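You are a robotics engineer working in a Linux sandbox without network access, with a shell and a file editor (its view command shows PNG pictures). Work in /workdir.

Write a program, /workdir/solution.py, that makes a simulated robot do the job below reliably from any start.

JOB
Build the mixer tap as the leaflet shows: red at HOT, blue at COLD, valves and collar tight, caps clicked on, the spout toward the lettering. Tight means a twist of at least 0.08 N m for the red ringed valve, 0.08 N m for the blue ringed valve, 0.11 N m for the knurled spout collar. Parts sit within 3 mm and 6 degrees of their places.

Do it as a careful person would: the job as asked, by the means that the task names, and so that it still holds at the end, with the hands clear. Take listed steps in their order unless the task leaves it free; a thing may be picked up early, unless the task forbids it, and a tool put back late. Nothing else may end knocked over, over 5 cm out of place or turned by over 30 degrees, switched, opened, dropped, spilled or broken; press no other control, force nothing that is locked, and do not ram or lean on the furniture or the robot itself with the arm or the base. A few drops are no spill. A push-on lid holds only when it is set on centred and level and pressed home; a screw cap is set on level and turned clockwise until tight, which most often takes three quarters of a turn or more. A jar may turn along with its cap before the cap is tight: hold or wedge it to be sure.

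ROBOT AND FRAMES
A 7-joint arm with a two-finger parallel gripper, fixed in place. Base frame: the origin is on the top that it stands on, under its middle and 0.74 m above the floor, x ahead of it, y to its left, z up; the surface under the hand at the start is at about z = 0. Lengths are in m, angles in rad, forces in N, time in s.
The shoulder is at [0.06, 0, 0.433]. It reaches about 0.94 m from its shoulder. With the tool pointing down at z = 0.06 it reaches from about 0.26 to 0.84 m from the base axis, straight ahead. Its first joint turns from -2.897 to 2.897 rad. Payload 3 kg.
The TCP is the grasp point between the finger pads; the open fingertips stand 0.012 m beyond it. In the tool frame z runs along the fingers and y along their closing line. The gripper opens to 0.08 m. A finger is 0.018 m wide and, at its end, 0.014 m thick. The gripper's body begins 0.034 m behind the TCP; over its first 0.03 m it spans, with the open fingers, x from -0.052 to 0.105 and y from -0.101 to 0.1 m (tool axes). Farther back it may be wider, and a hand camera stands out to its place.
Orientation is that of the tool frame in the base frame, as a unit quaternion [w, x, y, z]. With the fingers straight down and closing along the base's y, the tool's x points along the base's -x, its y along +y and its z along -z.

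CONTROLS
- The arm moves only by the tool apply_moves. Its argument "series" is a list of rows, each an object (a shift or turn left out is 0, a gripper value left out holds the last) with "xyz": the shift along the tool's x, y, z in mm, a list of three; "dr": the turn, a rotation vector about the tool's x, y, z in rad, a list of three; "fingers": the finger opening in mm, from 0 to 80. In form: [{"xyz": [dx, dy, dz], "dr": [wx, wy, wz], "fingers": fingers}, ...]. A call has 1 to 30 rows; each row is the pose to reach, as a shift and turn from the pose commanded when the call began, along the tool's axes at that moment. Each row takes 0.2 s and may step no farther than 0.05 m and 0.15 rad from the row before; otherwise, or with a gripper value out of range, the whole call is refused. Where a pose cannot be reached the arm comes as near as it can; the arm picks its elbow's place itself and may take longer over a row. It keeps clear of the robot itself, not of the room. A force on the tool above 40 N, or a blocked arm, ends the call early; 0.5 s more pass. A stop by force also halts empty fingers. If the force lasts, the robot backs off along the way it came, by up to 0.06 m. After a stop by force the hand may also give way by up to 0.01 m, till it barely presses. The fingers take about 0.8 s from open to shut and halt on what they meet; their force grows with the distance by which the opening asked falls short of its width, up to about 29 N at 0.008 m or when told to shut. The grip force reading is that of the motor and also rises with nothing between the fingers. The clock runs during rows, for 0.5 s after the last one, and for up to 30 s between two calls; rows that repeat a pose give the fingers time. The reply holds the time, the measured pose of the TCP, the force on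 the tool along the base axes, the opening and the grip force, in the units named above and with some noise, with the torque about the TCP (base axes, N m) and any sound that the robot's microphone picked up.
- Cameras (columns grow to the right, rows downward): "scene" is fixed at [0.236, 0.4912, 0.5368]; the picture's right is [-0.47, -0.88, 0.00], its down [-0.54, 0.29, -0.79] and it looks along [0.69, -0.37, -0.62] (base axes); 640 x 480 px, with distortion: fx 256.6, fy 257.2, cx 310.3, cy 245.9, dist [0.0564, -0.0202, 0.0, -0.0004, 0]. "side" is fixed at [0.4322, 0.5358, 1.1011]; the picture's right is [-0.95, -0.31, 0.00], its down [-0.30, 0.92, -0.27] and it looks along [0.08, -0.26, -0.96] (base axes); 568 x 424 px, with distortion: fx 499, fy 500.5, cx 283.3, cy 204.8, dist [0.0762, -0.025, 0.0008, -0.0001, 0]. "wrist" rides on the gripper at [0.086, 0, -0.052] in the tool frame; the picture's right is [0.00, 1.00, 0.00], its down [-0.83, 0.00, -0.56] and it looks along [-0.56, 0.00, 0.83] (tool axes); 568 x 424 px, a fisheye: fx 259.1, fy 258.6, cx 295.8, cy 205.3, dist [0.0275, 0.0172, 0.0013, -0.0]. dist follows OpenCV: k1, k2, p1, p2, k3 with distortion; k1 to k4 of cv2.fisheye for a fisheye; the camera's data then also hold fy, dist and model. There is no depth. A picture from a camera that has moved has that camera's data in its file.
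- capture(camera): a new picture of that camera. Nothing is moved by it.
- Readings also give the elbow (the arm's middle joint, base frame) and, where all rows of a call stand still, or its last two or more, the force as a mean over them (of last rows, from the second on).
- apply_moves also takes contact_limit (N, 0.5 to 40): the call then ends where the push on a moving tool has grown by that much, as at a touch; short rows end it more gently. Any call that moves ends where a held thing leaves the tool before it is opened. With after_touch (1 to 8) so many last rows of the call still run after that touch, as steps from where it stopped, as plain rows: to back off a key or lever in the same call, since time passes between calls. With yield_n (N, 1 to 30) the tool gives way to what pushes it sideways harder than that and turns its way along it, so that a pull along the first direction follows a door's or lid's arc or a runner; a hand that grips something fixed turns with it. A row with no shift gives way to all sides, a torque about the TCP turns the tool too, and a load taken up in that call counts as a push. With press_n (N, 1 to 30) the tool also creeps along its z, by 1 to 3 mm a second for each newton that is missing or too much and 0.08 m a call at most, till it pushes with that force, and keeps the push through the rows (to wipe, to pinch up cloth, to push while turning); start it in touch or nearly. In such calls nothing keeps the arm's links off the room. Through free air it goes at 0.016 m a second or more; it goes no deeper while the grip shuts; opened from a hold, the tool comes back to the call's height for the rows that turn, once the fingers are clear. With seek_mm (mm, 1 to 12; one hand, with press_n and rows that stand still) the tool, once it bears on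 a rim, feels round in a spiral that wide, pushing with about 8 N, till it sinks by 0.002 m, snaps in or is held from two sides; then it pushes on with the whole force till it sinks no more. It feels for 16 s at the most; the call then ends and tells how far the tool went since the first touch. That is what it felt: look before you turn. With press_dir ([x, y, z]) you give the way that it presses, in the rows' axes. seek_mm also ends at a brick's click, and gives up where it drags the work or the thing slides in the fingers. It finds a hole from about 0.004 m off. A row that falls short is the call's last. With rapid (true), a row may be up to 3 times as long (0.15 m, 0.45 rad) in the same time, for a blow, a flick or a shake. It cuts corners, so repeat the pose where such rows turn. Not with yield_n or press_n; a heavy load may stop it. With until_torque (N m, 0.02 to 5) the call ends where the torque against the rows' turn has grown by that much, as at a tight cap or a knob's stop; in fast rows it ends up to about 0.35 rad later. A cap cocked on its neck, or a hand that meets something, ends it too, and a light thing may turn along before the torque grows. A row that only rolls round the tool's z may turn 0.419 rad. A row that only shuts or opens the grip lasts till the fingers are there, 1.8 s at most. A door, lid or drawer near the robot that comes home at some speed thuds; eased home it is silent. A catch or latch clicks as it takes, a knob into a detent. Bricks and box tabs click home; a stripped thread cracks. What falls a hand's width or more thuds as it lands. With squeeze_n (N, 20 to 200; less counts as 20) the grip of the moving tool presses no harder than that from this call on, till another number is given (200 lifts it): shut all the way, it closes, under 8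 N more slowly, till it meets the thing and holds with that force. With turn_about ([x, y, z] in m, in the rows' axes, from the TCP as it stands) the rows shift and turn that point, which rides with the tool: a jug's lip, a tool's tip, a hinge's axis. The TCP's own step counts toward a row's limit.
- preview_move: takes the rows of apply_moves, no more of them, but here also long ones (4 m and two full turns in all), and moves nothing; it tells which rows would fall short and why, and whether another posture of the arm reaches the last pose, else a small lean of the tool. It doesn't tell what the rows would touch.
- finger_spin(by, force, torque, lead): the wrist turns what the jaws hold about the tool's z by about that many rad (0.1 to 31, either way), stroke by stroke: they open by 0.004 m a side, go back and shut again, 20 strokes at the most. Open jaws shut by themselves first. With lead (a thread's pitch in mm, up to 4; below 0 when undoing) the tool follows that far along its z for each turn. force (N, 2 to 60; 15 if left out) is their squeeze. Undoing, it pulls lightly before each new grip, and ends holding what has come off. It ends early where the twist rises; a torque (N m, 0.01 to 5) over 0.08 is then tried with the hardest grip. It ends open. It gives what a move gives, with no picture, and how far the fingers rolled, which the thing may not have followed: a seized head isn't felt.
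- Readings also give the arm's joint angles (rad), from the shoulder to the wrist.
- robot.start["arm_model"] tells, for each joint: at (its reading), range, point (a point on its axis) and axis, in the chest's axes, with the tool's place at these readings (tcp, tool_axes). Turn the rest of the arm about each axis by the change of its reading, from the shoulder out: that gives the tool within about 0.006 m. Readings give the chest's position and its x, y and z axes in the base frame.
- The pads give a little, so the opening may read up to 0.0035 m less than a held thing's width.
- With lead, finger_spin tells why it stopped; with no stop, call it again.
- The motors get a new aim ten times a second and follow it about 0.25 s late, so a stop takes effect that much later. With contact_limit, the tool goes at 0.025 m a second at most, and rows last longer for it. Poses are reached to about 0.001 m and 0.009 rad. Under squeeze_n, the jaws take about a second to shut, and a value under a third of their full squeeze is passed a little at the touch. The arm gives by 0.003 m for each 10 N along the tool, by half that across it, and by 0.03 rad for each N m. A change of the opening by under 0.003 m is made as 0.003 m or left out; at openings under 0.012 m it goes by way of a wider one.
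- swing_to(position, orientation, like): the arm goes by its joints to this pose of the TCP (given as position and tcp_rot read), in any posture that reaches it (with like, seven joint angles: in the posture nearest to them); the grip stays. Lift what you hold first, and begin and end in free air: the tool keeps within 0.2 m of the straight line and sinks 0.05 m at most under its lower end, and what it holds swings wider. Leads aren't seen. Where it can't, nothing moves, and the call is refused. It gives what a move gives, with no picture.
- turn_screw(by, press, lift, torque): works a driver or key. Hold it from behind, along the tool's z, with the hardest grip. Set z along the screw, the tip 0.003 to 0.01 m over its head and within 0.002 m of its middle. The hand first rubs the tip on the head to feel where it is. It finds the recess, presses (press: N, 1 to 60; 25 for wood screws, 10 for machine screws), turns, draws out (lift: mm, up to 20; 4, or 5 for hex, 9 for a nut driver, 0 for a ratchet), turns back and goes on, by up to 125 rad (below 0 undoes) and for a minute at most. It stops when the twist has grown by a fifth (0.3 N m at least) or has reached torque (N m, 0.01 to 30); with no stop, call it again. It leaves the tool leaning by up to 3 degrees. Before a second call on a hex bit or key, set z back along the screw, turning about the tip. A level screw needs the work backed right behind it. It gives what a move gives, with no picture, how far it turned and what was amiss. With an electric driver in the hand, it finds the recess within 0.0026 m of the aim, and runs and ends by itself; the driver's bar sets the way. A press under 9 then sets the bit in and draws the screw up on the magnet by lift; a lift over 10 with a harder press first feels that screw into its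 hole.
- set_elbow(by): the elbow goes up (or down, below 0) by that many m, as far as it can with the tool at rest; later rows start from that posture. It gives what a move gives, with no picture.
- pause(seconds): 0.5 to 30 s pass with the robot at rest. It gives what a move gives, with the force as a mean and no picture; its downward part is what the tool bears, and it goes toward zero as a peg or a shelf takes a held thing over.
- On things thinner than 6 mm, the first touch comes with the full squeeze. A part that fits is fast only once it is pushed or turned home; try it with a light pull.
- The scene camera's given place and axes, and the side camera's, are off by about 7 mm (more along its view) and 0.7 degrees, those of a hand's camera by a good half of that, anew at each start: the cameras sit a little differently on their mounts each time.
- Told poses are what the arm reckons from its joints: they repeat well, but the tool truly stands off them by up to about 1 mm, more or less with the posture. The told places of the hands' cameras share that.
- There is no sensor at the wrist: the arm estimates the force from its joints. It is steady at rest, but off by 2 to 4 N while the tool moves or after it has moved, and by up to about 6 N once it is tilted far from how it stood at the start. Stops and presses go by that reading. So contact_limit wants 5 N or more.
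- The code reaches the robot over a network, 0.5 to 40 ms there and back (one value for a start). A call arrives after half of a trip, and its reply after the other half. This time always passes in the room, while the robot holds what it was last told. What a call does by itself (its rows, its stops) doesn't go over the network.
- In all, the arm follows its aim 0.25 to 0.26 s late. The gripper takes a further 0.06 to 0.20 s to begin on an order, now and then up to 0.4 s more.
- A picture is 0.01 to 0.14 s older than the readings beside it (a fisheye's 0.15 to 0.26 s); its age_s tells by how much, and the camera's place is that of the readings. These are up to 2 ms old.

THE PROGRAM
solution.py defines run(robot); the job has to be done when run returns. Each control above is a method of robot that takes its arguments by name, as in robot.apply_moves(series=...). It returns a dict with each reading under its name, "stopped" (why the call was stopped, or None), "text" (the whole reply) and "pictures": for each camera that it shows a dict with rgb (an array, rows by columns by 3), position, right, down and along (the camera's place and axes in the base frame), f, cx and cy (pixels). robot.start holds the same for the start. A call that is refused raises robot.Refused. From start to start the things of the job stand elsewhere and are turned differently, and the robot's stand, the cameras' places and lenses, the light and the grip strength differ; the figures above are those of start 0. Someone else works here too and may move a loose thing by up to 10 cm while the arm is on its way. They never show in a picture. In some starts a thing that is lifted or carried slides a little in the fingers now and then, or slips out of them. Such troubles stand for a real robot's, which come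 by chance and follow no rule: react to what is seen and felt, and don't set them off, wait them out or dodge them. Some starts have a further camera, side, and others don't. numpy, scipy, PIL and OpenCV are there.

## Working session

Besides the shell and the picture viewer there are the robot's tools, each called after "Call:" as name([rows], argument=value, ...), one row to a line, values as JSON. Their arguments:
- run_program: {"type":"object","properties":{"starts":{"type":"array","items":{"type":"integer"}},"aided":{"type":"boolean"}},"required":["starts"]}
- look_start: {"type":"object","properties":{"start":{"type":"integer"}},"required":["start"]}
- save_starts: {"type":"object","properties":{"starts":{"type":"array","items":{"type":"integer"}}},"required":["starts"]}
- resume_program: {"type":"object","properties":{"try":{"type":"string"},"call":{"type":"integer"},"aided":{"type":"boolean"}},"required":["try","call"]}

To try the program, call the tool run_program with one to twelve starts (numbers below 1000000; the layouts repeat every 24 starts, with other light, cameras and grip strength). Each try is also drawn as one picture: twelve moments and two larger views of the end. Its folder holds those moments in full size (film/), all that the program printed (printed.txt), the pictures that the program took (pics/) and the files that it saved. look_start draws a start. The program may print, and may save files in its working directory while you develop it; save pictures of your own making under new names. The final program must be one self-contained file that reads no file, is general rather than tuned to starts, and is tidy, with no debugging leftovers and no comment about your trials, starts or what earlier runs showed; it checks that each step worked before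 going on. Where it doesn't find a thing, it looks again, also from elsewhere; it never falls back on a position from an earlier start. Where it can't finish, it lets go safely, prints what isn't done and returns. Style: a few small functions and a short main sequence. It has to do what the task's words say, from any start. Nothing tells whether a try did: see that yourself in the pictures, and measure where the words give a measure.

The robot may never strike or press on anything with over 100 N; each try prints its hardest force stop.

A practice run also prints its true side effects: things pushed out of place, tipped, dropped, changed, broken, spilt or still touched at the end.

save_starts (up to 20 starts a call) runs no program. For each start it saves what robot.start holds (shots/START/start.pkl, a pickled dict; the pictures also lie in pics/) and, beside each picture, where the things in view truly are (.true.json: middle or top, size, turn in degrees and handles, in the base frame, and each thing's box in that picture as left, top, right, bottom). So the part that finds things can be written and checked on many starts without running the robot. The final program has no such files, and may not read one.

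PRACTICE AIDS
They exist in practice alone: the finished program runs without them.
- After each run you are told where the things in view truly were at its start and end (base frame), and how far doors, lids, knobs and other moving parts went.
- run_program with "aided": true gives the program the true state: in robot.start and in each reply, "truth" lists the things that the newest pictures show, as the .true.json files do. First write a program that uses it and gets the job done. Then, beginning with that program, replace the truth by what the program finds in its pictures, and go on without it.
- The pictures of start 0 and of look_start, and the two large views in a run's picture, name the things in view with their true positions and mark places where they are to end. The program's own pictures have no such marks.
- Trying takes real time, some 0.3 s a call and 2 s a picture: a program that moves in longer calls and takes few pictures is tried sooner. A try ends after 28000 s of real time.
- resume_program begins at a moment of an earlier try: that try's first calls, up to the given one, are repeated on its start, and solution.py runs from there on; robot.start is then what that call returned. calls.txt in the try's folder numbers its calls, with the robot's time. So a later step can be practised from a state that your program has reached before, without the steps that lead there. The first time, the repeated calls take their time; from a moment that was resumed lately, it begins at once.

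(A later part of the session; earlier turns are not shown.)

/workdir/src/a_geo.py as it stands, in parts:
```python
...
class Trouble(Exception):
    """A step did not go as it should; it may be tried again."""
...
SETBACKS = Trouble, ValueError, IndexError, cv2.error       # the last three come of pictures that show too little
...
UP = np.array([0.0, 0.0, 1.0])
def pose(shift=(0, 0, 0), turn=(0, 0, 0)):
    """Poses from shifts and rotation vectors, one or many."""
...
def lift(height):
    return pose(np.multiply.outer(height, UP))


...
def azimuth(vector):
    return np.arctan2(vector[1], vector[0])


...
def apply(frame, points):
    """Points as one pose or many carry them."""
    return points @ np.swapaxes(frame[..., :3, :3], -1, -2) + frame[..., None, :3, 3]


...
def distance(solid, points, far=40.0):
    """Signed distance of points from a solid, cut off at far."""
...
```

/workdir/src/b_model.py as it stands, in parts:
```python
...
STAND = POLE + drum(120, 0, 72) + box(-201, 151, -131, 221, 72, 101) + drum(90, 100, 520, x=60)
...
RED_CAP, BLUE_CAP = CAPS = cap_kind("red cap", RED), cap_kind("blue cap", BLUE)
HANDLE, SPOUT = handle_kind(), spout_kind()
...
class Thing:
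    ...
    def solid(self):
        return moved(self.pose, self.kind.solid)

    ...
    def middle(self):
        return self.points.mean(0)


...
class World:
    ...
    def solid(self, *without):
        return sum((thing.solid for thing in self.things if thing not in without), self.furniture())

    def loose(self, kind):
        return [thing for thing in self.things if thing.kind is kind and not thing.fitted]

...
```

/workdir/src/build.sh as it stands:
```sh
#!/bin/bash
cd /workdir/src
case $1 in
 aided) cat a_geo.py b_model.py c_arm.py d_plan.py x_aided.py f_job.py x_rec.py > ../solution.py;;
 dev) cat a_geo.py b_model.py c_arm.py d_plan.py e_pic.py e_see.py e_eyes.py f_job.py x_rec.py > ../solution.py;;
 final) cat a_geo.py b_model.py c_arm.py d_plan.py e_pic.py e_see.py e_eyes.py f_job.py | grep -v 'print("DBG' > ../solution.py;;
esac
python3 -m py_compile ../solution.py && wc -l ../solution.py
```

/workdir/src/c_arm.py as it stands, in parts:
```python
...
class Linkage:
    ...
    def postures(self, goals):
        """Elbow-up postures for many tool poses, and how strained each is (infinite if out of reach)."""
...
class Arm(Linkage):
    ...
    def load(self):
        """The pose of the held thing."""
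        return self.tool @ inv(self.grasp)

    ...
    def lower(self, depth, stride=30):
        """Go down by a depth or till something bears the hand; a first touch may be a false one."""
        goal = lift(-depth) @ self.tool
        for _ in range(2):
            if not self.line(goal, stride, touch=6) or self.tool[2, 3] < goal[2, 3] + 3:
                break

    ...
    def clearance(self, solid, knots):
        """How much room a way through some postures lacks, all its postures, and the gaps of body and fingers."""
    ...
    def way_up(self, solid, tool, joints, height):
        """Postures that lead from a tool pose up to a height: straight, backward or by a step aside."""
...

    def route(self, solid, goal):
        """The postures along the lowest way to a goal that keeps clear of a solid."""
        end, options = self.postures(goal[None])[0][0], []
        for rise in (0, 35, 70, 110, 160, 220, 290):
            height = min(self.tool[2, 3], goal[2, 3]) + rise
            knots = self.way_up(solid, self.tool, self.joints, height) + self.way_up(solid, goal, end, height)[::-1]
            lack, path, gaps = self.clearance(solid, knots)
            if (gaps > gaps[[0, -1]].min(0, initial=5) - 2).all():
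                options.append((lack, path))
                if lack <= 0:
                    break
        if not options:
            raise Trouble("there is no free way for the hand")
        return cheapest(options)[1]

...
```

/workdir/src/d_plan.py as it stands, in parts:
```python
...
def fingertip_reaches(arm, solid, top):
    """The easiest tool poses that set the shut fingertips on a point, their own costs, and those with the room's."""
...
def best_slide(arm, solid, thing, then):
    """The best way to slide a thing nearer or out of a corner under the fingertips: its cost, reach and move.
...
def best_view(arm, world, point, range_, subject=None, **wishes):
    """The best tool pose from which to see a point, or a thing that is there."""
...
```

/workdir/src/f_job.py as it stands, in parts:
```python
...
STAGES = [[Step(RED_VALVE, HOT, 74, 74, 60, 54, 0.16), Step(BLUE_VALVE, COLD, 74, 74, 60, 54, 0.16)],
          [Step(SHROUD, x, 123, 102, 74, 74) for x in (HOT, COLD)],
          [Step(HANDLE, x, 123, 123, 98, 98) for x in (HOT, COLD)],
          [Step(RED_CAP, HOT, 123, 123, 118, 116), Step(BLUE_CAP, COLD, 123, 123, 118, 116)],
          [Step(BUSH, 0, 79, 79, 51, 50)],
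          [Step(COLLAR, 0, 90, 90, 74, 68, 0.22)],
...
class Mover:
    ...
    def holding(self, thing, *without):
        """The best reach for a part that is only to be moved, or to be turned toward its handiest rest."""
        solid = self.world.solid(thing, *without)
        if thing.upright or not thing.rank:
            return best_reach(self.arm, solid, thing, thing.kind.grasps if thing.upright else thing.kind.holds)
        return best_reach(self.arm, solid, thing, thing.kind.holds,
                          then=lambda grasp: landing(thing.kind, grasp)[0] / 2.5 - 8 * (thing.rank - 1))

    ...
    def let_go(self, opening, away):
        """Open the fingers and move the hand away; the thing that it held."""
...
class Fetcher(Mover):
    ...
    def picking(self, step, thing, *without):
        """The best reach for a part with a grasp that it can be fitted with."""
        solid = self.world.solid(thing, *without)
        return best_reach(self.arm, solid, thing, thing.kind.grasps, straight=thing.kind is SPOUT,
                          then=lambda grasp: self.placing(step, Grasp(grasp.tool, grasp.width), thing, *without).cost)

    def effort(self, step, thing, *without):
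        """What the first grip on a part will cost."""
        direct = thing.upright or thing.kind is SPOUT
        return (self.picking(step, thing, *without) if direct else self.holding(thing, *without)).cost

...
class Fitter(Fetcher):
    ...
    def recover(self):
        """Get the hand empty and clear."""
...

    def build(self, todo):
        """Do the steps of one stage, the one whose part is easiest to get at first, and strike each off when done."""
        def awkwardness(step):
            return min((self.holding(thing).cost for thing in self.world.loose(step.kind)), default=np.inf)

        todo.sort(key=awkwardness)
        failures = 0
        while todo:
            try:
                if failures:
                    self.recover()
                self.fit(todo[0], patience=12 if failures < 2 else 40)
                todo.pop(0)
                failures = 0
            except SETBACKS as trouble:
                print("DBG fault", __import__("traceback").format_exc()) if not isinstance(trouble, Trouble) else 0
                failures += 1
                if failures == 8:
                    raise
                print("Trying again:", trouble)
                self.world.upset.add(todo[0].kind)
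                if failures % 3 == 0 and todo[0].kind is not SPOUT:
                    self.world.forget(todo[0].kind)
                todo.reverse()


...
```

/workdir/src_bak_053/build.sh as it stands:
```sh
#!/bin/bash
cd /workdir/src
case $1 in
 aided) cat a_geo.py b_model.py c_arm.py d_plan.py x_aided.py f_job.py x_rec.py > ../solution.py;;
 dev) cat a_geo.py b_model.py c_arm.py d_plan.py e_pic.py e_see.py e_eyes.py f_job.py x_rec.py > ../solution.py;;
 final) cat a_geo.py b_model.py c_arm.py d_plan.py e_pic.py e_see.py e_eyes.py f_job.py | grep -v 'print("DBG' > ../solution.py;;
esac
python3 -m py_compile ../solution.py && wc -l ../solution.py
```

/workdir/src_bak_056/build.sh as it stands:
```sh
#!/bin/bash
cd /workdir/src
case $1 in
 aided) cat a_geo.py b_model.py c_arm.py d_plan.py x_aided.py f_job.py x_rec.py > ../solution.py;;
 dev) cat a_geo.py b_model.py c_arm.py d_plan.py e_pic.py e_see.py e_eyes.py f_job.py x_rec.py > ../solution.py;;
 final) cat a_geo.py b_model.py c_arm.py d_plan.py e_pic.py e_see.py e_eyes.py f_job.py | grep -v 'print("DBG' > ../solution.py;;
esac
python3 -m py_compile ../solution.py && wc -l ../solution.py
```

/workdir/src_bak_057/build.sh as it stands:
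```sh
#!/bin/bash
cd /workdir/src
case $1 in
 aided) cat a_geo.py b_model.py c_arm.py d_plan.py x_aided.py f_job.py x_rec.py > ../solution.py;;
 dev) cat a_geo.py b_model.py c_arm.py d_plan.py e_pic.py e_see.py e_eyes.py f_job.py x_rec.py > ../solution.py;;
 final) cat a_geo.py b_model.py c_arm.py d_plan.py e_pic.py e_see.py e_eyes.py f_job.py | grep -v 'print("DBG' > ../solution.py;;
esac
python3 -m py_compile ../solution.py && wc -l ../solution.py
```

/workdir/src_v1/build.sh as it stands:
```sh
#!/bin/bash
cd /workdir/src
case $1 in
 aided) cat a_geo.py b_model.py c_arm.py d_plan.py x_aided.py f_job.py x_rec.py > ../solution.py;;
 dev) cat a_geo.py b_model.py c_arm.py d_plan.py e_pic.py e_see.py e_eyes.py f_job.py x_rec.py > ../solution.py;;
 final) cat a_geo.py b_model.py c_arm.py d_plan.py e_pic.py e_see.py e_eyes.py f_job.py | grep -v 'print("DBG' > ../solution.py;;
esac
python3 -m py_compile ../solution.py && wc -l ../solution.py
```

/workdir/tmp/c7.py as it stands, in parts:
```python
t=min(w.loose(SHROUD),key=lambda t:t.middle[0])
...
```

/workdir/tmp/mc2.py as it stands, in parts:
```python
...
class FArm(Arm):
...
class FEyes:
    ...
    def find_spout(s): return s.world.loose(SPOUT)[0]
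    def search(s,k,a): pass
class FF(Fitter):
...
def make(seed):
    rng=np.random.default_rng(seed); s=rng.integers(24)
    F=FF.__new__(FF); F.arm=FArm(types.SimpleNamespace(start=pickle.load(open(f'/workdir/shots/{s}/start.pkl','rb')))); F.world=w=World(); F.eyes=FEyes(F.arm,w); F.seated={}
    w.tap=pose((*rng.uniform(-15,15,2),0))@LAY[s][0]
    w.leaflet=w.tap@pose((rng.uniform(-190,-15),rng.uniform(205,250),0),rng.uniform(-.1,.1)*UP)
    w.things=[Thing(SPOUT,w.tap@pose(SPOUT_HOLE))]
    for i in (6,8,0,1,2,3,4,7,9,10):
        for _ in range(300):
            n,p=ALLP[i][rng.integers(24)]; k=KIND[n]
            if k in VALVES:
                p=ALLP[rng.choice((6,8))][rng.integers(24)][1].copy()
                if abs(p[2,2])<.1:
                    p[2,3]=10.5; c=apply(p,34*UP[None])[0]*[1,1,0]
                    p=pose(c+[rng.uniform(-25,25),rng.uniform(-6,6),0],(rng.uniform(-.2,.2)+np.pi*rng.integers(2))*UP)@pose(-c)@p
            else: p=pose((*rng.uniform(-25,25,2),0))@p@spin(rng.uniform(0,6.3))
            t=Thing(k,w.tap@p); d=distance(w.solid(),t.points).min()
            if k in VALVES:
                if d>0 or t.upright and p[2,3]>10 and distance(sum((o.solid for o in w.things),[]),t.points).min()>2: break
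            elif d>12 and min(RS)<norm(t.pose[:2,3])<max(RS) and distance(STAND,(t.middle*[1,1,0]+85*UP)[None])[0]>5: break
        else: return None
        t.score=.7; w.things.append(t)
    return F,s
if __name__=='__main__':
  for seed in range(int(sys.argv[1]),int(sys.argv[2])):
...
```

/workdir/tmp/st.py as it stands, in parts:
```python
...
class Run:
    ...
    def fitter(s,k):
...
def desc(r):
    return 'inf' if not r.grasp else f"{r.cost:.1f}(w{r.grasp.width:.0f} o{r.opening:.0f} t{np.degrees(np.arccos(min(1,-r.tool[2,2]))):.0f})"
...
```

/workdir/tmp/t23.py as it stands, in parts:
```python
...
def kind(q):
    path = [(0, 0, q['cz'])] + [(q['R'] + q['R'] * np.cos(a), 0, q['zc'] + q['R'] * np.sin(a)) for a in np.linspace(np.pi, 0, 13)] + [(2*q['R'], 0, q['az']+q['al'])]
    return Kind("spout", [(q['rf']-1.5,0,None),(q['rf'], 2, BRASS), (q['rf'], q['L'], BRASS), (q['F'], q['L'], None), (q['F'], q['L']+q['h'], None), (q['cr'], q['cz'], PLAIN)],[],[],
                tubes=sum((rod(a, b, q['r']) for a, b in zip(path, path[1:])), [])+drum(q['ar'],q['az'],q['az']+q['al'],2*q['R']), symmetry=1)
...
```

```bash
cd /workdir/tmp && cat > q4.py <<'EOF'
from mc2 import *
F,s=make(33); w=F.world
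b=w.loose(RED_CAP)[0]; st=STAGES[3][0]
w.things=[t for t in w.things if t is b or t.kind is SPOUT]
p0=b.pose.copy(); u=(b.middle-F.arm.shoulder)*[1,1,0]; r0=norm(u); u/=r0
for r in (825,832,840,848,856,864):
    b.pose=pose((r-r0)*u)@p0
    c,rr,m=best_slide(F.arm,w.solid(b),b,lambda slid:F.effort(st,slid,b))
    top=apply(b.pose,7*UP[None])[0]; top[2]=14
    tools,extra,at=fingertip_reaches(F.arm,w.solid(b),top)
    try: best_view(F.arm,w,b.middle,150,subject=b,slant=.35); v='view'
    except Trouble: v='noview'
    print(r,desc(F.picking(st,b)),desc(F.holding(b)),round(c,1),len(tools),np.round(at[:3],1),v)
EOF
python3 q4.py
```

```text
825 2.7(w21 o37 t25) 2.6(w21 o37 t25) 2.7 50 [1.9 1.9 2.2] view
832 3.9(w21 o37 t32) 3.7(w21 o37 t32) 3.7 50 [2.5 2.7 2.7] view
840 5.9(w21 o37 t32) 5.8(w21 o37 t32) 5.0 50 [3.5 3.7 3.8] view
848 inf inf 7.1 21 [5.2 5.4 5.4] view
856 inf inf inf 0 [] view
864 inf inf inf 0 [] view
```

```bash
cd /workdir/tmp && cat > q5.py <<'EOF'
from mc2 import *
F,s=make(int(sys.argv[1])); w=F.world
for t in w.things: print(t.kind.name,np.round(t.middle),np.round(apply(inv(w.tap),t.middle[None])[0]))
buf=io.StringIO()
with contextlib.redirect_stdout(buf):
    try:
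        for g in STAGES: F.build(list(g))
    except Exception as e: print(repr(e))
L=buf.getvalue().splitlines(); k=[i for i,l in enumerate(L) if 'Trying' in l][0]
print('\n'.join(L[k-12:k+12]))
EOF
python3 q5.py 33
```

```text
spout [534. -27. 134.] [203. 135. 134.]
red valve [683.  51.  10.] [ 43. 185.  10.]
blue valve [694. 202.  10.] [-72.  87.  10.]
shroud [493. 466.  16.] [-116. -242.   16.]
handle [741. 465.   9.] [-291.  -66.    9.]
shroud [432. 307.  16.] [  39. -174.   16.]
handle [357. 108.   9.] [233. -86.   9.]
bush [791. 313.  20.] [-219.   77.   20.]
red cap [830. 337.   8.] [-263.   87.    8.]
blue cap [456.   3.   8.] [237.  59.   8.]
collar [386.  31.  16.] [267. -10.  16.]
DBG grip handle 27.5 29 cost 0.3 tilt 10 [ 0.2  0.7  0.1  2.7 -0.  -0.1 -2.7]
DBG foot [-0.   0.  -1.5] tilt 10 [ 0.3  0.5  0.   2.3  0.1  0.5 -2.9]
DBG == blue cap at COLD 0
DBG found blue cap 0.7 [456.   3.   8.] 0
DBG plan 0.6 inf
DBG grip blue cap 19.5 21 cost 0.6 tilt 0 [ 0.   0.7 -0.   2.5  0.  -0.1 -2.7]
DBG foot [ 0.   0.  -1.5] tilt 0 [ 0.3  0.4 -0.   2.4 -0.   0.3 -2.8]
DBG heard snap 116.5
DBG == red cap at HOT 0
DBG found red cap 0.7 [830. 337.   8.] 0
DBG plan inf inf
DBG slide plan inf
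Trying again: there is no room to grip the red cap
DBG == red cap at HOT 0
DBG found red cap 0.7 [830. 337.   8.] 0
DBG plan inf inf
DBG slide plan inf
Trying again: there is no room to grip the red cap
DBG == red cap at HOT 0
DBG found red cap 0.7 [830. 337.   8.] 0
DBG plan inf inf
DBG slide plan inf
Trying again: there is no room to grip the red cap
DBG == red cap at HOT 0
```

```bash
cd /workdir/tmp && cat > sb.py <<'EOF'
def sub(f,a,b):
    p=f'/workdir/src/{f}.py'; s=open(p).read(); assert s.count(a)==1,(f,a,s.count(a)); open(p,'w').write(s.replace(a,b))
EOF
python3 - <<'EOF'
from sb import sub
sub('f_job','''        """Set a neighbour of a thing aside, if that brings the cost of gripping it well down; whether it did."""''','''        """Set a neighbour of a thing aside, if that halves the cost of gripping it or is the last hope; whether so."""''')
sub('f_job','''            if self.effort(step, thing, other) < min(cost - 3, 6):
''','''            last_hope = cost > 20 and norm(other.middle - thing.middle) < 120
            if last_hope or self.effort(step, thing, other) < cost / 2 + 0.5:
''')
sub('f_job','''hold.cost < min(cost - 3, 7):''','''hold.cost < cost / 2 + 1:''')
EOF
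(timeout 570 python3 mc2.py 42 58 > /tmp/m1.txt 2>&1 &) ; timeout 100 python3 mc2.py 33 34; timeout 470 python3 mc2.py 58 72; sleep 5; cat /tmp/m1.txt
```

```text
33 21 FAIL  red cap at HOT 0ValueError('cannot convert float NaN to integer')
Traceback (most recent call last):
  File "/workdir/tmp/mc2.py", line 68, in <module>
    for g in STAGES[:int(sys.argv[3]) if len(sys.argv)>3 else 9]: F.build(list(g))
                                                                  ~~~~~~~^^^^^^^^^
  File "<string>", line 874, in build
  File "<string>", line 860, in recover
  File "<string>", line 601, in set_aside
ValueError: cannot convert float NaN to integer 31 grips 10 slides 1 worst 2.8 noview 0 {'there is no room to grip the red cap', 'cannot convert float NaN to integer'}
58 12 ok 28 grips 12 slides 1 worst 5.7 noview 0 
59 18 FAIL  handle at HOT 0Trouble('the handle is nowhere to be seen') 25 grips 8 slides 0 worst 5.9 noview 0 {'there is no room to grip the handle', 'the handle is nowhere to be seen'}
60 4 ok 19 grips 13 slides 0 worst 6.6 noview 0 
61 10 FAIL  blue cap at COLD 0Trouble('the blue cap is nowhere to be seen') 23 grips 9 slides 0 worst 5.6 noview 0 {'the blue cap is nowhere to be seen', 'there is no room to grip the blue cap'}
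62 10 ok 21 grips 13 slides 1 worst 5.6 noview 0 
63 10 ok 16 grips 11 slides 1 worst 2.9 noview 0 
64 12 ok 27 grips 13 slides 1 worst 6.9 noview 0 
65 4 ok 21 grips 13 slides 0 worst 3.6 noview 0 
66 22 ok 23 grips 13 slides 1 worst 3.2 noview 0 
67 18 FAIL  red cap at HOT 0Trouble('the red cap is nowhere to be seen') 28 grips 9 slides 0 worst 2.9 noview 0 {'the red cap is nowhere to be seen', 'there is no room to grip the red cap'}
68 11 ok 24 grips 12 slides 1 worst 3.0 noview 0 
69 1 ok 26 grips 13 slides 1 worst 4.5 noview 0 
70 15 ok 21 grips 13 slides 0 worst 2.9 noview 0 
71 22 ok 16 grips 12 slides 0 worst 3.8 noview 0 
42 2 ok 17 grips 11 slides 0 worst 4.5 noview 0 
43 12 ok 33 grips 14 slides 2 worst 5.2 noview 0 
44 16 ok 17 grips 13 slides 2 worst 3.0 noview 0 
45 22 FAIL  shroud at COLD 0Trouble('the shroud is nowhere to be seen') 17 grips 5 slides 0 worst 5.2 noview 0 {'the shroud is nowhere to be seen', 'there is no free way for the hand'}
46 12 ok 18 grips 13 slides 0 worst 6.2 noview 0 
47 2 ok 23 grips 11 slides 1 worst 7.2 noview 0 
48 3 ok 22 grips 13 slides 1 worst 4.9 noview 0 
49 1 ok 22 grips 13 slides 0 worst 4.2 noview 0 
50 18 ok 25 grips 13 slides 2 worst 6.8 noview 0 
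51 9 ok 19 grips 13 slides 0 worst 2.7 noview 0 
52 23 ok 20 grips 13 slides 0 worst 4.1 noview 0 
53 18 FAIL  blue cap at COLD 0Trouble('the blue cap is nowhere to be seen') 43 grips 9 slides 2 worst 7.0 noview 0 {'the blue cap is nowhere to be seen', 'there is no room to grip the red valve', 'there is no free way for the hand'}
54 7 ok 24 grips 12 slides 1 worst 3.8 noview 0 
55 23 FAIL  blue cap at COLD 0Trouble('the blue cap is nowhere to be seen') 22 grips 8 slides 1 worst 4.8 noview 0 {'the blue cap is nowhere to be seen', 'there is no room to grip the blue cap'}
56 8 ok 17 grips 13 slides 0 worst 5.4 noview 0 <string>:601: RuntimeWarning: invalid value encountered in arccos
```

```bash
cd /workdir/tmp && python3 - <<'EOF'
from sb import sub
sub('f_job','round(np.degrees(np.arccos(arm.load[2, 2])))','round(np.degrees(np.arccos(np.clip(arm.load[2, 2], -1, 1))))')
EOF
cat > q6.py <<'EOF'
from mc2 import *
for seed in (59,61,67,45,53,55):
    F,s=make(seed); w=F.world
    print(seed,s,'tap',np.round(w.tap[:2,3]),round(np.degrees(azimuth(w.tap[:,0]))),'leaf',np.round((inv(w.tap)@w.leaflet)[:2,3]))
    for t in w.things:
        r=norm((t.middle-F.arm.shoulder)[:2]); ds=distance(STAND,t.points,300).min()
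        if r>815 or ds<110: print('   ',t.kind.name,np.round(t.middle),'r',round(r),'stand',round(float(ds)),np.round(apply(inv(w.tap),t.middle[None])[0]))
EOF
python3 q6.py; timeout 200 python3 mc2.py 33 34; grep -n "def move_neighbour" -A16 ../src/f_job.py
```

```text
59 18 tap [330. 489.] -90 leaf [-124.  213.]
    handle [334. 835.   9.] r 879 stand 300 [-346.    4.    9.]
    red cap [387. 759.   8.] r 827 stand 300 [-271.   58.    8.]
    collar [262. 172.  16.] r 265 stand 102 [316. -68.  16.]
61 10 tap [608. 125.] 0 leaf [-66. 225.]
    blue cap [871. 216.   8.] r 839 stand 300 [262.  91.   8.]
67 18 tap [309. 500.] -90 leaf [-138.  232.]
    red cap [348. 824.   8.] r 873 stand 300 [-324.   40.    8.]
    collar [140. 262.  16.] r 274 stand 51 [ 238. -169.   16.]
45 22 tap [541.  98.] -135 leaf [-48. 228.]
53 18 tap [327. 495.] -90 leaf [-27. 210.]
    handle [213. 244.   9.] r 288 stand 72 [ 251. -113.    9.]
    collar [162. 166.  16.] r 195 stand 45 [ 329. -164.   16.]
55 23 tap [561. 262.] 0 leaf [-150.  227.]
    blue cap [820. 361.   8.] r 841 stand 300 [259.  99.   8.]
    collar [876. 113.  16.] r 823 stand 300 [ 315. -148.   16.]
33 21 ok 43 grips 14 slides 2 worst 2.8 noview 0 {'there is no room to grip the red cap'}
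174:    def move_neighbour(self, step, thing, cost):
175-        """Set a neighbour of a thing aside, if that halves the cost of gripping it or is the last hope; whether so."""
176-        others = [other for other in self.world.things if not (other is thing or other.fitted or other.kind is SPOUT)]
177-        for other in sorted(others, key=lambda other: norm(other.middle - thing.middle))[:2]:
178-            last_hope = cost > 20 and norm(other.middle - thing.middle) < 120
179-            if last_hope or self.effort(step, thing, other) < cost / 2 + 0.5:
180-                self.eyes.update(self.eyes.look_at(other.middle, 150, subject=other))
181-                hold = self.holding(other)
182-                if other in self.world.things and hold.cost < cost / 2 + 1:
183-                    self.take(other, hold)
184-                    self.set_aside()
185-                    return True
186-        return False
187-
188-    def make_room(self, step, thing, cost):
189-        """Move a neighbour away or slide the thing out, if that beats the cost of gripping it now; whether it did."""
190-        if self.move_neighbour(step, thing, cost):
```

```bash
cd /workdir/tmp && (python3 q5.py 45 > /tmp/a45.txt &) ; python3 q5.py 53 > /tmp/a53.txt; sleep 3; cat /tmp/a45.txt /tmp/a53.txt | cut -c1-160
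```

```text
spout [ 493. -141.  134.] [203. 135. 134.]
red valve [608. -94.  10.] [ 88. 184.  10.]
blue valve [577.  -1.  10.] [45. 95. 10.]
shroud [595. 353.  16.] [-218. -142.   16.]
handle [525. 358.   9.] [-172. -195.    9.]
shroud [ 391. -149.   16.] [281.  69.  16.]
handle [294.  22.   9.] [ 228. -121.    9.]
bush [403. 212.  20.] [  17. -178.   20.]
red cap [808. 321.   8.] [-347.   32.    8.]
blue cap [ 436. -105.    8.] [218.  70.   8.]
collar [ 373. -281.   16.] [387. 150.  16.]
DBG plan 2.2 0.2
DBG grip red valve 22.5 24 cost 2.2 tilt 12 [ 0.2  0.8  0.3  2.3 -0.  -0.  -1.2]
DBG foot [ 0.   0.  -1.5] tilt 78 [ 0.7  1.4 -0.3  1.  -0.5  1.9 -0.6]
DBG spin None None torque asked 60.0 [ 0.3  0.7  0.   2.1  0.   0.4 -0.8]
DBG == shroud at HOT 0
DBG found shroud 0.7 [595. 353.  16.] 0
DBG plan 2.0 inf
DBG grip shroud 38.5 40 cost 2.0 tilt 0 [ 0.6  1.   0.   1.7  0.   0.5 -0.5]
DBG foot [ 0.   0.  -1.5] tilt 0 [ 0.3  0.7  0.   2.1  0.   0.4 -0.5]
DBG == shroud at COLD 0
DBG found shroud 0.7 [ 391. -149.   16.] 0
DBG plan 2.3 inf
Trying again: there is no free way for the hand
DBG == shroud at COLD 0
DBG found shroud 0.7 [ 391. -149.   16.] 0
DBG plan 2.3 inf
Trying again: there is no free way for the hand
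DBG == shroud at COLD 0
DBG found shroud 0.7 [ 391. -149.   16.] 0
DBG plan 2.3 inf
Trying again: there is no free way for the hand
DBG == shroud at COLD 0
Trying again: the shroud is nowhere to be seen
DBG == shroud at COLD 0
spout [462. 292. 134.] [203. 135. 134.]
red valve [517. 402.  10.] [ 93. 190.  10.]
blue valve [511. 467.  10.] [ 28. 184.  10.]
shroud [237. 704.  16.] [-209.  -90.   16.]
handle [372. 743.   9.] [-248.   46.    9.]
shroud [211. 474.  16.] [  21. -115.   16.]
handle [213. 244.   9.] [ 251. -113.    9.]
bush [477. 619.  20.] [-124.  151.   20.]
red cap [299. 726.   8.] [-231.  -27.    8.]
blue cap [380. 293.   8.] [202.  54.   8.]
collar [162. 166.  16.] [ 329. -164.   16.]
```

```bash
cd /workdir/tmp && sleep 20; tail -25 /tmp/a53.txt | cut -c1-140; cat > q7.py <<'EOF'
from mc2 import *
import mc2
F,s=make(int(sys.argv[1])); w=F.world
class Stop(BaseException): pass
orig=FArm.route
def route(a,solid,goal):
    try: return orig(a,solid,goal)
    except Trouble:
        pickle.dump((a.tool,a.joints,a.width,goal,solid,a.held and a.held.kind.name,a.grasp),open(f'/tmp/route{sys.argv[1]}.pkl','wb')); raise Stop
FArm.route=route
with contextlib.redirect_stdout(io.StringIO()):
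    try:
        for g in STAGES: F.build(list(g))
    except Stop: pass
a=F.arm; tool,j,wd,goal,solid,h,g=pickle.load(open(f'/tmp/route{sys.argv[1]}.pkl','rb'))
T=inv(w.tap)
print('from',np.round((T@tool)[:3],2),'\nto',np.round((T@goal)[:3],2),h,wd)
end=a.postures(goal[None])[0][0]; print(np.round(j,2),np.round(end,2))
for rise in (0,110,290):
    height=min(a.tool[2,3],goal[2,3])+rise
    k1=a.way_up(solid,a.tool,a.joints,height); k2=a.way_up(solid,goal,end,height)[::-1]
    for nm,k in(('up',k1),('mid',[k1[-1],k2[0]]),('down',k2)):
        lack,path,gaps=a.clearance(solid,k); print(rise,nm,round(lack,1),np.round(gaps[0],1),np.round(gaps.min(0),1),np.round(gaps[-1],1))
EOF
(python3 q7.py 53 > /tmp/b53.txt &); python3 q7.py 45; sleep 10; cat /tmp/b53.txt
```

```text
spout [462. 292. 134.] [203. 135. 134.]
red valve [517. 402.  10.] [ 93. 190.  10.]
blue valve [511. 467.  10.] [ 28. 184.  10.]
shroud [237. 704.  16.] [-209.  -90.   16.]
handle [372. 743.   9.] [-248.   46.    9.]
shroud [211. 474.  16.] [  21. -115.   16.]
handle [213. 244.   9.] [ 251. -113.    9.]
bush [477. 619.  20.] [-124.  151.   20.]
red cap [299. 726.   8.] [-231.  -27.    8.]
blue cap [380. 293.   8.] [202.  54.   8.]
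collar [162. 166.  16.] [ 329. -164.   16.]

from [[  1.    0.    0.  -90. ]
 [ -0.   -1.   -0.   -0. ]
 [  0.    0.   -1.  161.5]] 
to [[-8.5000e-01  3.0000e-02 -5.3000e-01  3.0969e+02]
 [ 2.0000e-02  1.0000e+00  1.0000e-02  6.7970e+01]
 [ 5.3000e-01  0.0000e+00 -8.5000e-01  6.6090e+01]] None 56.0
[ 0.29  0.51  0.    2.14  0.    0.49 -0.5 ] [-1.68  0.86  0.68  2.73 -0.23 -0.13  1.46]
0 up -2.0 [22. 22.] [22. 22.] [22. 22.]
0 mid 61.7 [22. 22.] [-41.7  -3.3] [22. 22.]
0 down -2.0 [22. 22.] [22. 22.] [22. 22.]
110 up -2.0 [22. 22.] [22. 22.] [22. 22.]
110 mid 37.3 [22. 22.] [-17.3  -4.1] [22. 22.]
110 down -2.0 [22. 22.] [22. 22.] [22. 22.]
290 up -2.0 [22. 22.] [22. 22.] [22. 22.]
290 mid 22.9 [22. 22.] [-2.9  7.2] [22. 22.]
290 down -2.0 [22. 22.] [22. 22.] [22. 22.]
```

```bash
cd /workdir/tmp && cat /tmp/b53.txt; sed -n '/    def travel/,/    def raise_elbow/p' ../src/c_arm.py
```

```text
    def travel(self, solid, goal, opening=None):
        """Move through free air to a tool pose; the fingers narrow to an opening before that, or widen to it after."""
        if opening is not None and opening < self.width - 1:
            self.fingers(opening)
        for attempt in range(3):
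            if attempt or abs(self.joints[2]) > 1.5:
                self.unwind(solid)
            self.pass_through(self.route(solid, goal), goal)
            if self.is_at(goal):
                break
            print("DBG travel short", attempt, np.round(inv(self.tool) @ goal, 2)[:3, 3], np.round(self.joints, 2))
        else:
            self.balked.append(self.postures(goal[None])[0][0])
            raise Trouble("the arm did not get where it was sent")
        if opening is not None and abs(opening - self.width) > 1:
            self.fingers(opening)
        self.raise_elbow()

    def raise_elbow(self):
```

```bash
cd /workdir/tmp && python3 - <<'EOF'
from sb import sub
sub('c_arm','''            self.balked.append(self.postures(goal[None])[0][0])
            raise Trouble("the arm did not get where it was sent")''','''            self.balk(goal, "the arm did not get where it was sent")''')
sub('c_arm','''            raise Trouble("there is no free way for the hand")
''','''            self.balk(goal, "there is no free way for the hand")
''')
sub('c_arm','''    def route(self, solid, goal):''','''    def balk(self, goal, reason):
        """Give up on a tool pose, and shun postures like its own for the rest of the step."""
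        self.balked.append(self.postures(goal[None])[0][0])
        raise Trouble(reason)

    def route(self, solid, goal):''')
sub('f_job','''                todo.pop(0)
''','''                self.arm.balked.clear()
                todo.pop(0)
''')
sub('f_job','''        """Set a neighbour of a thing aside, if that halves the cost of gripping it or is the last hope; whether so."""''','''        """Set a neighbour aside, if that halves the cost of gripping a thing or is the last hope; whether it did."""''')
s=open('mc2.py').read()
s=s.replace("    def search(s,k,a): pass","    def search(s,k,a): s.world.things+=[t for t in s.lost if t not in s.world.things and not t.fitted and t.kind is k]")
s=s.replace("    return F,s\n","    F.eyes.lost=list(w.things)\n    return F,s\n")
open('mc2.py','w').write(s)
EOF
timeout 280 python3 mc2.py 45 46 & timeout 280 python3 mc2.py 53 54; wait; timeout 200 python3 q7.py 53
```

```text
45 22 ok 32 grips 13 slides 0 worst 5.2 noview 0 {'there is no free way for the hand'}
53 18 ok 46 grips 13 slides 2 worst 7.0 noview 0 {'there is no free way for the hand', 'there is no room to grip the red valve'}
from [[-8.5000e-01  5.0000e-01 -1.5000e-01 -9.0000e+01]
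 [ 4.9000e-01  8.7000e-01  9.0000e-02  0.0000e+00]
 [ 1.7000e-01  0.0000e+00 -9.8000e-01  1.6068e+02]] 
to [[ 1.8000e-01  9.8000e-01  0.0000e+00  2.0207e+02]
 [ 9.8000e-01 -1.8000e-01 -0.0000e+00  5.3850e+01]
 [ 0.0000e+00  0.0000e+00 -1.0000e+00  6.9300e+01]] None 30
[ 1.16  0.64 -0.02  1.97 -0.02  0.36 -3.02] [ 0.74  0.57  0.    2.51  0.    0.06 -2.22]
0 up -1.5 [22.  20.6] [22.  20.6] [22.  20.6]
0 mid 20.7 [22.  20.6] [-6.6  6.1] [11.9 22. ]
0 down -1.5 [11.9 22. ] [11.9 22. ] [11.9 22. ]
110 up -1.5 [22.  20.6] [22.  20.6] [22. 22.]
110 mid -2.0 [22. 22.] [22. 22.] [22. 22.]
110 down 17.4 [22. 22.] [-3. 22.] [11.9 22. ]
290 up -1.5 [22.  20.6] [22.  20.6] [22. 22.]
290 mid -2.0 [22. 22.] [22. 22.] [22. 22.]
290 down 19.7 [22. 22.] [-4.2 22. ] [11.9 22. ]
```

```bash
cd /workdir/tmp && python3 - <<'EOF'
from sb import sub
sub('f_job','''    def build(self, todo):''','''    def give_up(self):
        """Leave the hand empty and clear; what can't be set aside is set down where it is."""
        with contextlib.suppress(*SETBACKS):
            self.recover()
        with contextlib.suppress(*SETBACKS):
            if self.arm.held:
                self.arm.lower(self.arm.tool[2, 3], stride=5)
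                self.let_go(self.arm.width + 14, lift(60) @ self.arm.tool)

    def build(self, todo):''')
sub('f_job','''    except SETBACKS as trouble:
        print(f"Stopped: {trouble}. Not done:", ", ".join(str(step) for stage in stages for step in stage))
        with contextlib.suppress(*SETBACKS):
            fitter.recover()
''','''    except Exception as trouble:
        print("DBG fault", __import__("traceback").format_exc()) if not isinstance(trouble, Trouble) else 0
        print(f"Stopped: {trouble}. Not done:", ", ".join(str(step) for stage in stages for step in stage))
        fitter.give_up()
''')
s=open('mc2.py').read()
s=s.replace("min(RS)<norm(t.pose[:2,3])<max(RS)","min(RS)<norm(t.pose[:2,3]) and norm(t.pose[:2,3]-[60,0])<836")
open('mc2.py','w').write(s)
EOF
timeout 560 python3 mc2.py 100 118 > /tmp/m1.txt 2>&1 & timeout 560 python3 mc2.py 118 136 > /tmp/m2.txt 2>&1; wait; cat /tmp/m1.txt /tmp/m2.txt | awk '$3!="ok" || /\{/' ; cat /tmp/m1.txt /tmp/m2.txt | wc -l
```

```text
126 7 ok 48 grips 13 slides 1 worst 5.3 noview 0 {'there is no room to grip the red valve'}
36
```

```bash
cd /workdir && src/build.sh final && cat > tmp/lint.py <<'EOF'
import ast,re,collections,builtins
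src=open('/workdir/solution.py').read(); T=ast.parse(src)
loads=collections.Counter(n.id for n in ast.walk(T) if isinstance(n,ast.Name) and isinstance(n.ctx,ast.Load))
attrs=collections.Counter(n.attr for n in ast.walk(T) if isinstance(n,ast.Attribute) and isinstance(n.ctx,ast.Load))
for n in T.body:
    names=[]
    if isinstance(n,(ast.FunctionDef,ast.ClassDef)): names=[n.name]
    if isinstance(n,ast.Assign): names=[x.id for t in n.targets for x in ast.walk(t) if isinstance(x,ast.Name)]
    if isinstance(n,(ast.Import,ast.ImportFrom)): names=[a.asname or a.name for a in n.names]
    for x in names:
        if not loads[x]: print('unused global',x)
    if isinstance(n,ast.ClassDef):
        for m in n.body:
            if isinstance(m,ast.FunctionDef) and not m.name.startswith('__') and not attrs[m.name]: print('unused method',n.name,m.name)
for n in ast.walk(T):
    if isinstance(n,ast.Attribute) and isinstance(n.ctx,ast.Store) and not attrs[n.attr]: print('unused attr',n.attr)
L=[]
for f in ast.walk(T):
    if isinstance(f,ast.FunctionDef):
        st={x.id for x in ast.walk(f) if isinstance(x,ast.Name) and isinstance(x.ctx,ast.Store)}|{a.arg for a in f.args.args}
        ld={x.id for x in ast.walk(f) if isinstance(x,ast.Name) and isinstance(x.ctx,ast.Load)}
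        u=st-ld-{'_','self'}
        if u: print('unused local',f.name,u)
        L.append((f.end_lineno-f.lineno+1,f.name))
print(sorted(L)[-8:],len(L))
print([i for i,l in enumerate(src.splitlines(),1) if len(l)>120], 'DBG' in src, re.findall(r'open\(|truth|pickle|__import__',src))
EOF
python3 tmp/lint.py; grep -n "#" solution.py | grep -v -- "-----" | cut -c1-170
```

```text
2013 ../solution.py
[(18, 'spot_flange'), (19, 'sort_out'), (20, 'fallen_spouts'), (20, 'match'), (21, 'best_spot'), (22, 'spot_leaflet'), (24, 'build'), (27, 'best_reach')] 196
[] False []
26:SETBACKS = Trouble, ValueError, IndexError, cv2.error       # the last three come of pictures that show too little
192:# The hand, in the tool frame. A finger is given from the face of its pad.
199:# The robot's own pole, foot, plate and column, in the base frame.
203:# The tap's frame: origin on the table under the middle port, x from HOT to COLD, y away from the lettering.
219:# The leaflet's frame: origin under the middle of its front edge, y backward.
230:    tool: np.ndarray              # the tool's pose in the part's frame
259:    profile: list                 # out over the foot, up and in over the top: (radius, height, paint up to here)
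260:    grasps: list                  # those with which it can be fitted
261:    holds: list = field(default_factory=list)     # further ones that only serve to move it
265:    tilts: tuple = (0, 90, 180)   # in degrees, at which it may rest on a level top, the handiest first
277:        self.dabs = np.vstack([points for points, _, _ in patches])     # points whose paint is known
349:SPOUT_SAG = lift(20) @ pose(turn=(0, 0.07, 0)) @ lift(-20)      # it leans by its weight, within the play of its seat
370:    score: float = 0.0            # how well it matched the pictures
371:    marks: int = 100              # how many of its edges' marks they showed
415:        self.upset = set()        # the kinds of part that may have tumbled
437:# The wrist and the forearm as balls: on the tool's axis (z, radius), and from the wrist joint on
438:# (share of the way to the elbow, offset along that joint's axis, radius).
477:        self.low[3], self.high[5] = 0.6, 2.3        # the elbow stays bent, and the wrist does not fold back
480:        self.balked = []          # the postures that the arm has failed to take
865:    risks = norm(np.cross(shifts, thing.pose[:3, 2]), axis=1) / 25 * (thing.kind in VALVES)     # a hexagon may tip up
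1203:SURE, LIKELY = 0.42, 0.25         # scores of a match
1600:    clear: float                  # it passes over all that is there
1601:    entry: float                  # it meets its seat
1602:    rest: float                   # it has slid on as far as it goes by itself
1603:    home: float                   # it is screwed or pressed home
1604:    torque: float = 0.0           # N m, well over the least that counts as tight
1620:PITCH = 2.0                       # of the threads
1621:BACK_OFF = lift(-34)              # takes the fingers off the spout
1684:        if abs(arm.grasp[2, 1]) < 0.5:      # shutting across the part, the fingers centre it between them
1810:        self.seated = {}          # the part that each step has put on
```

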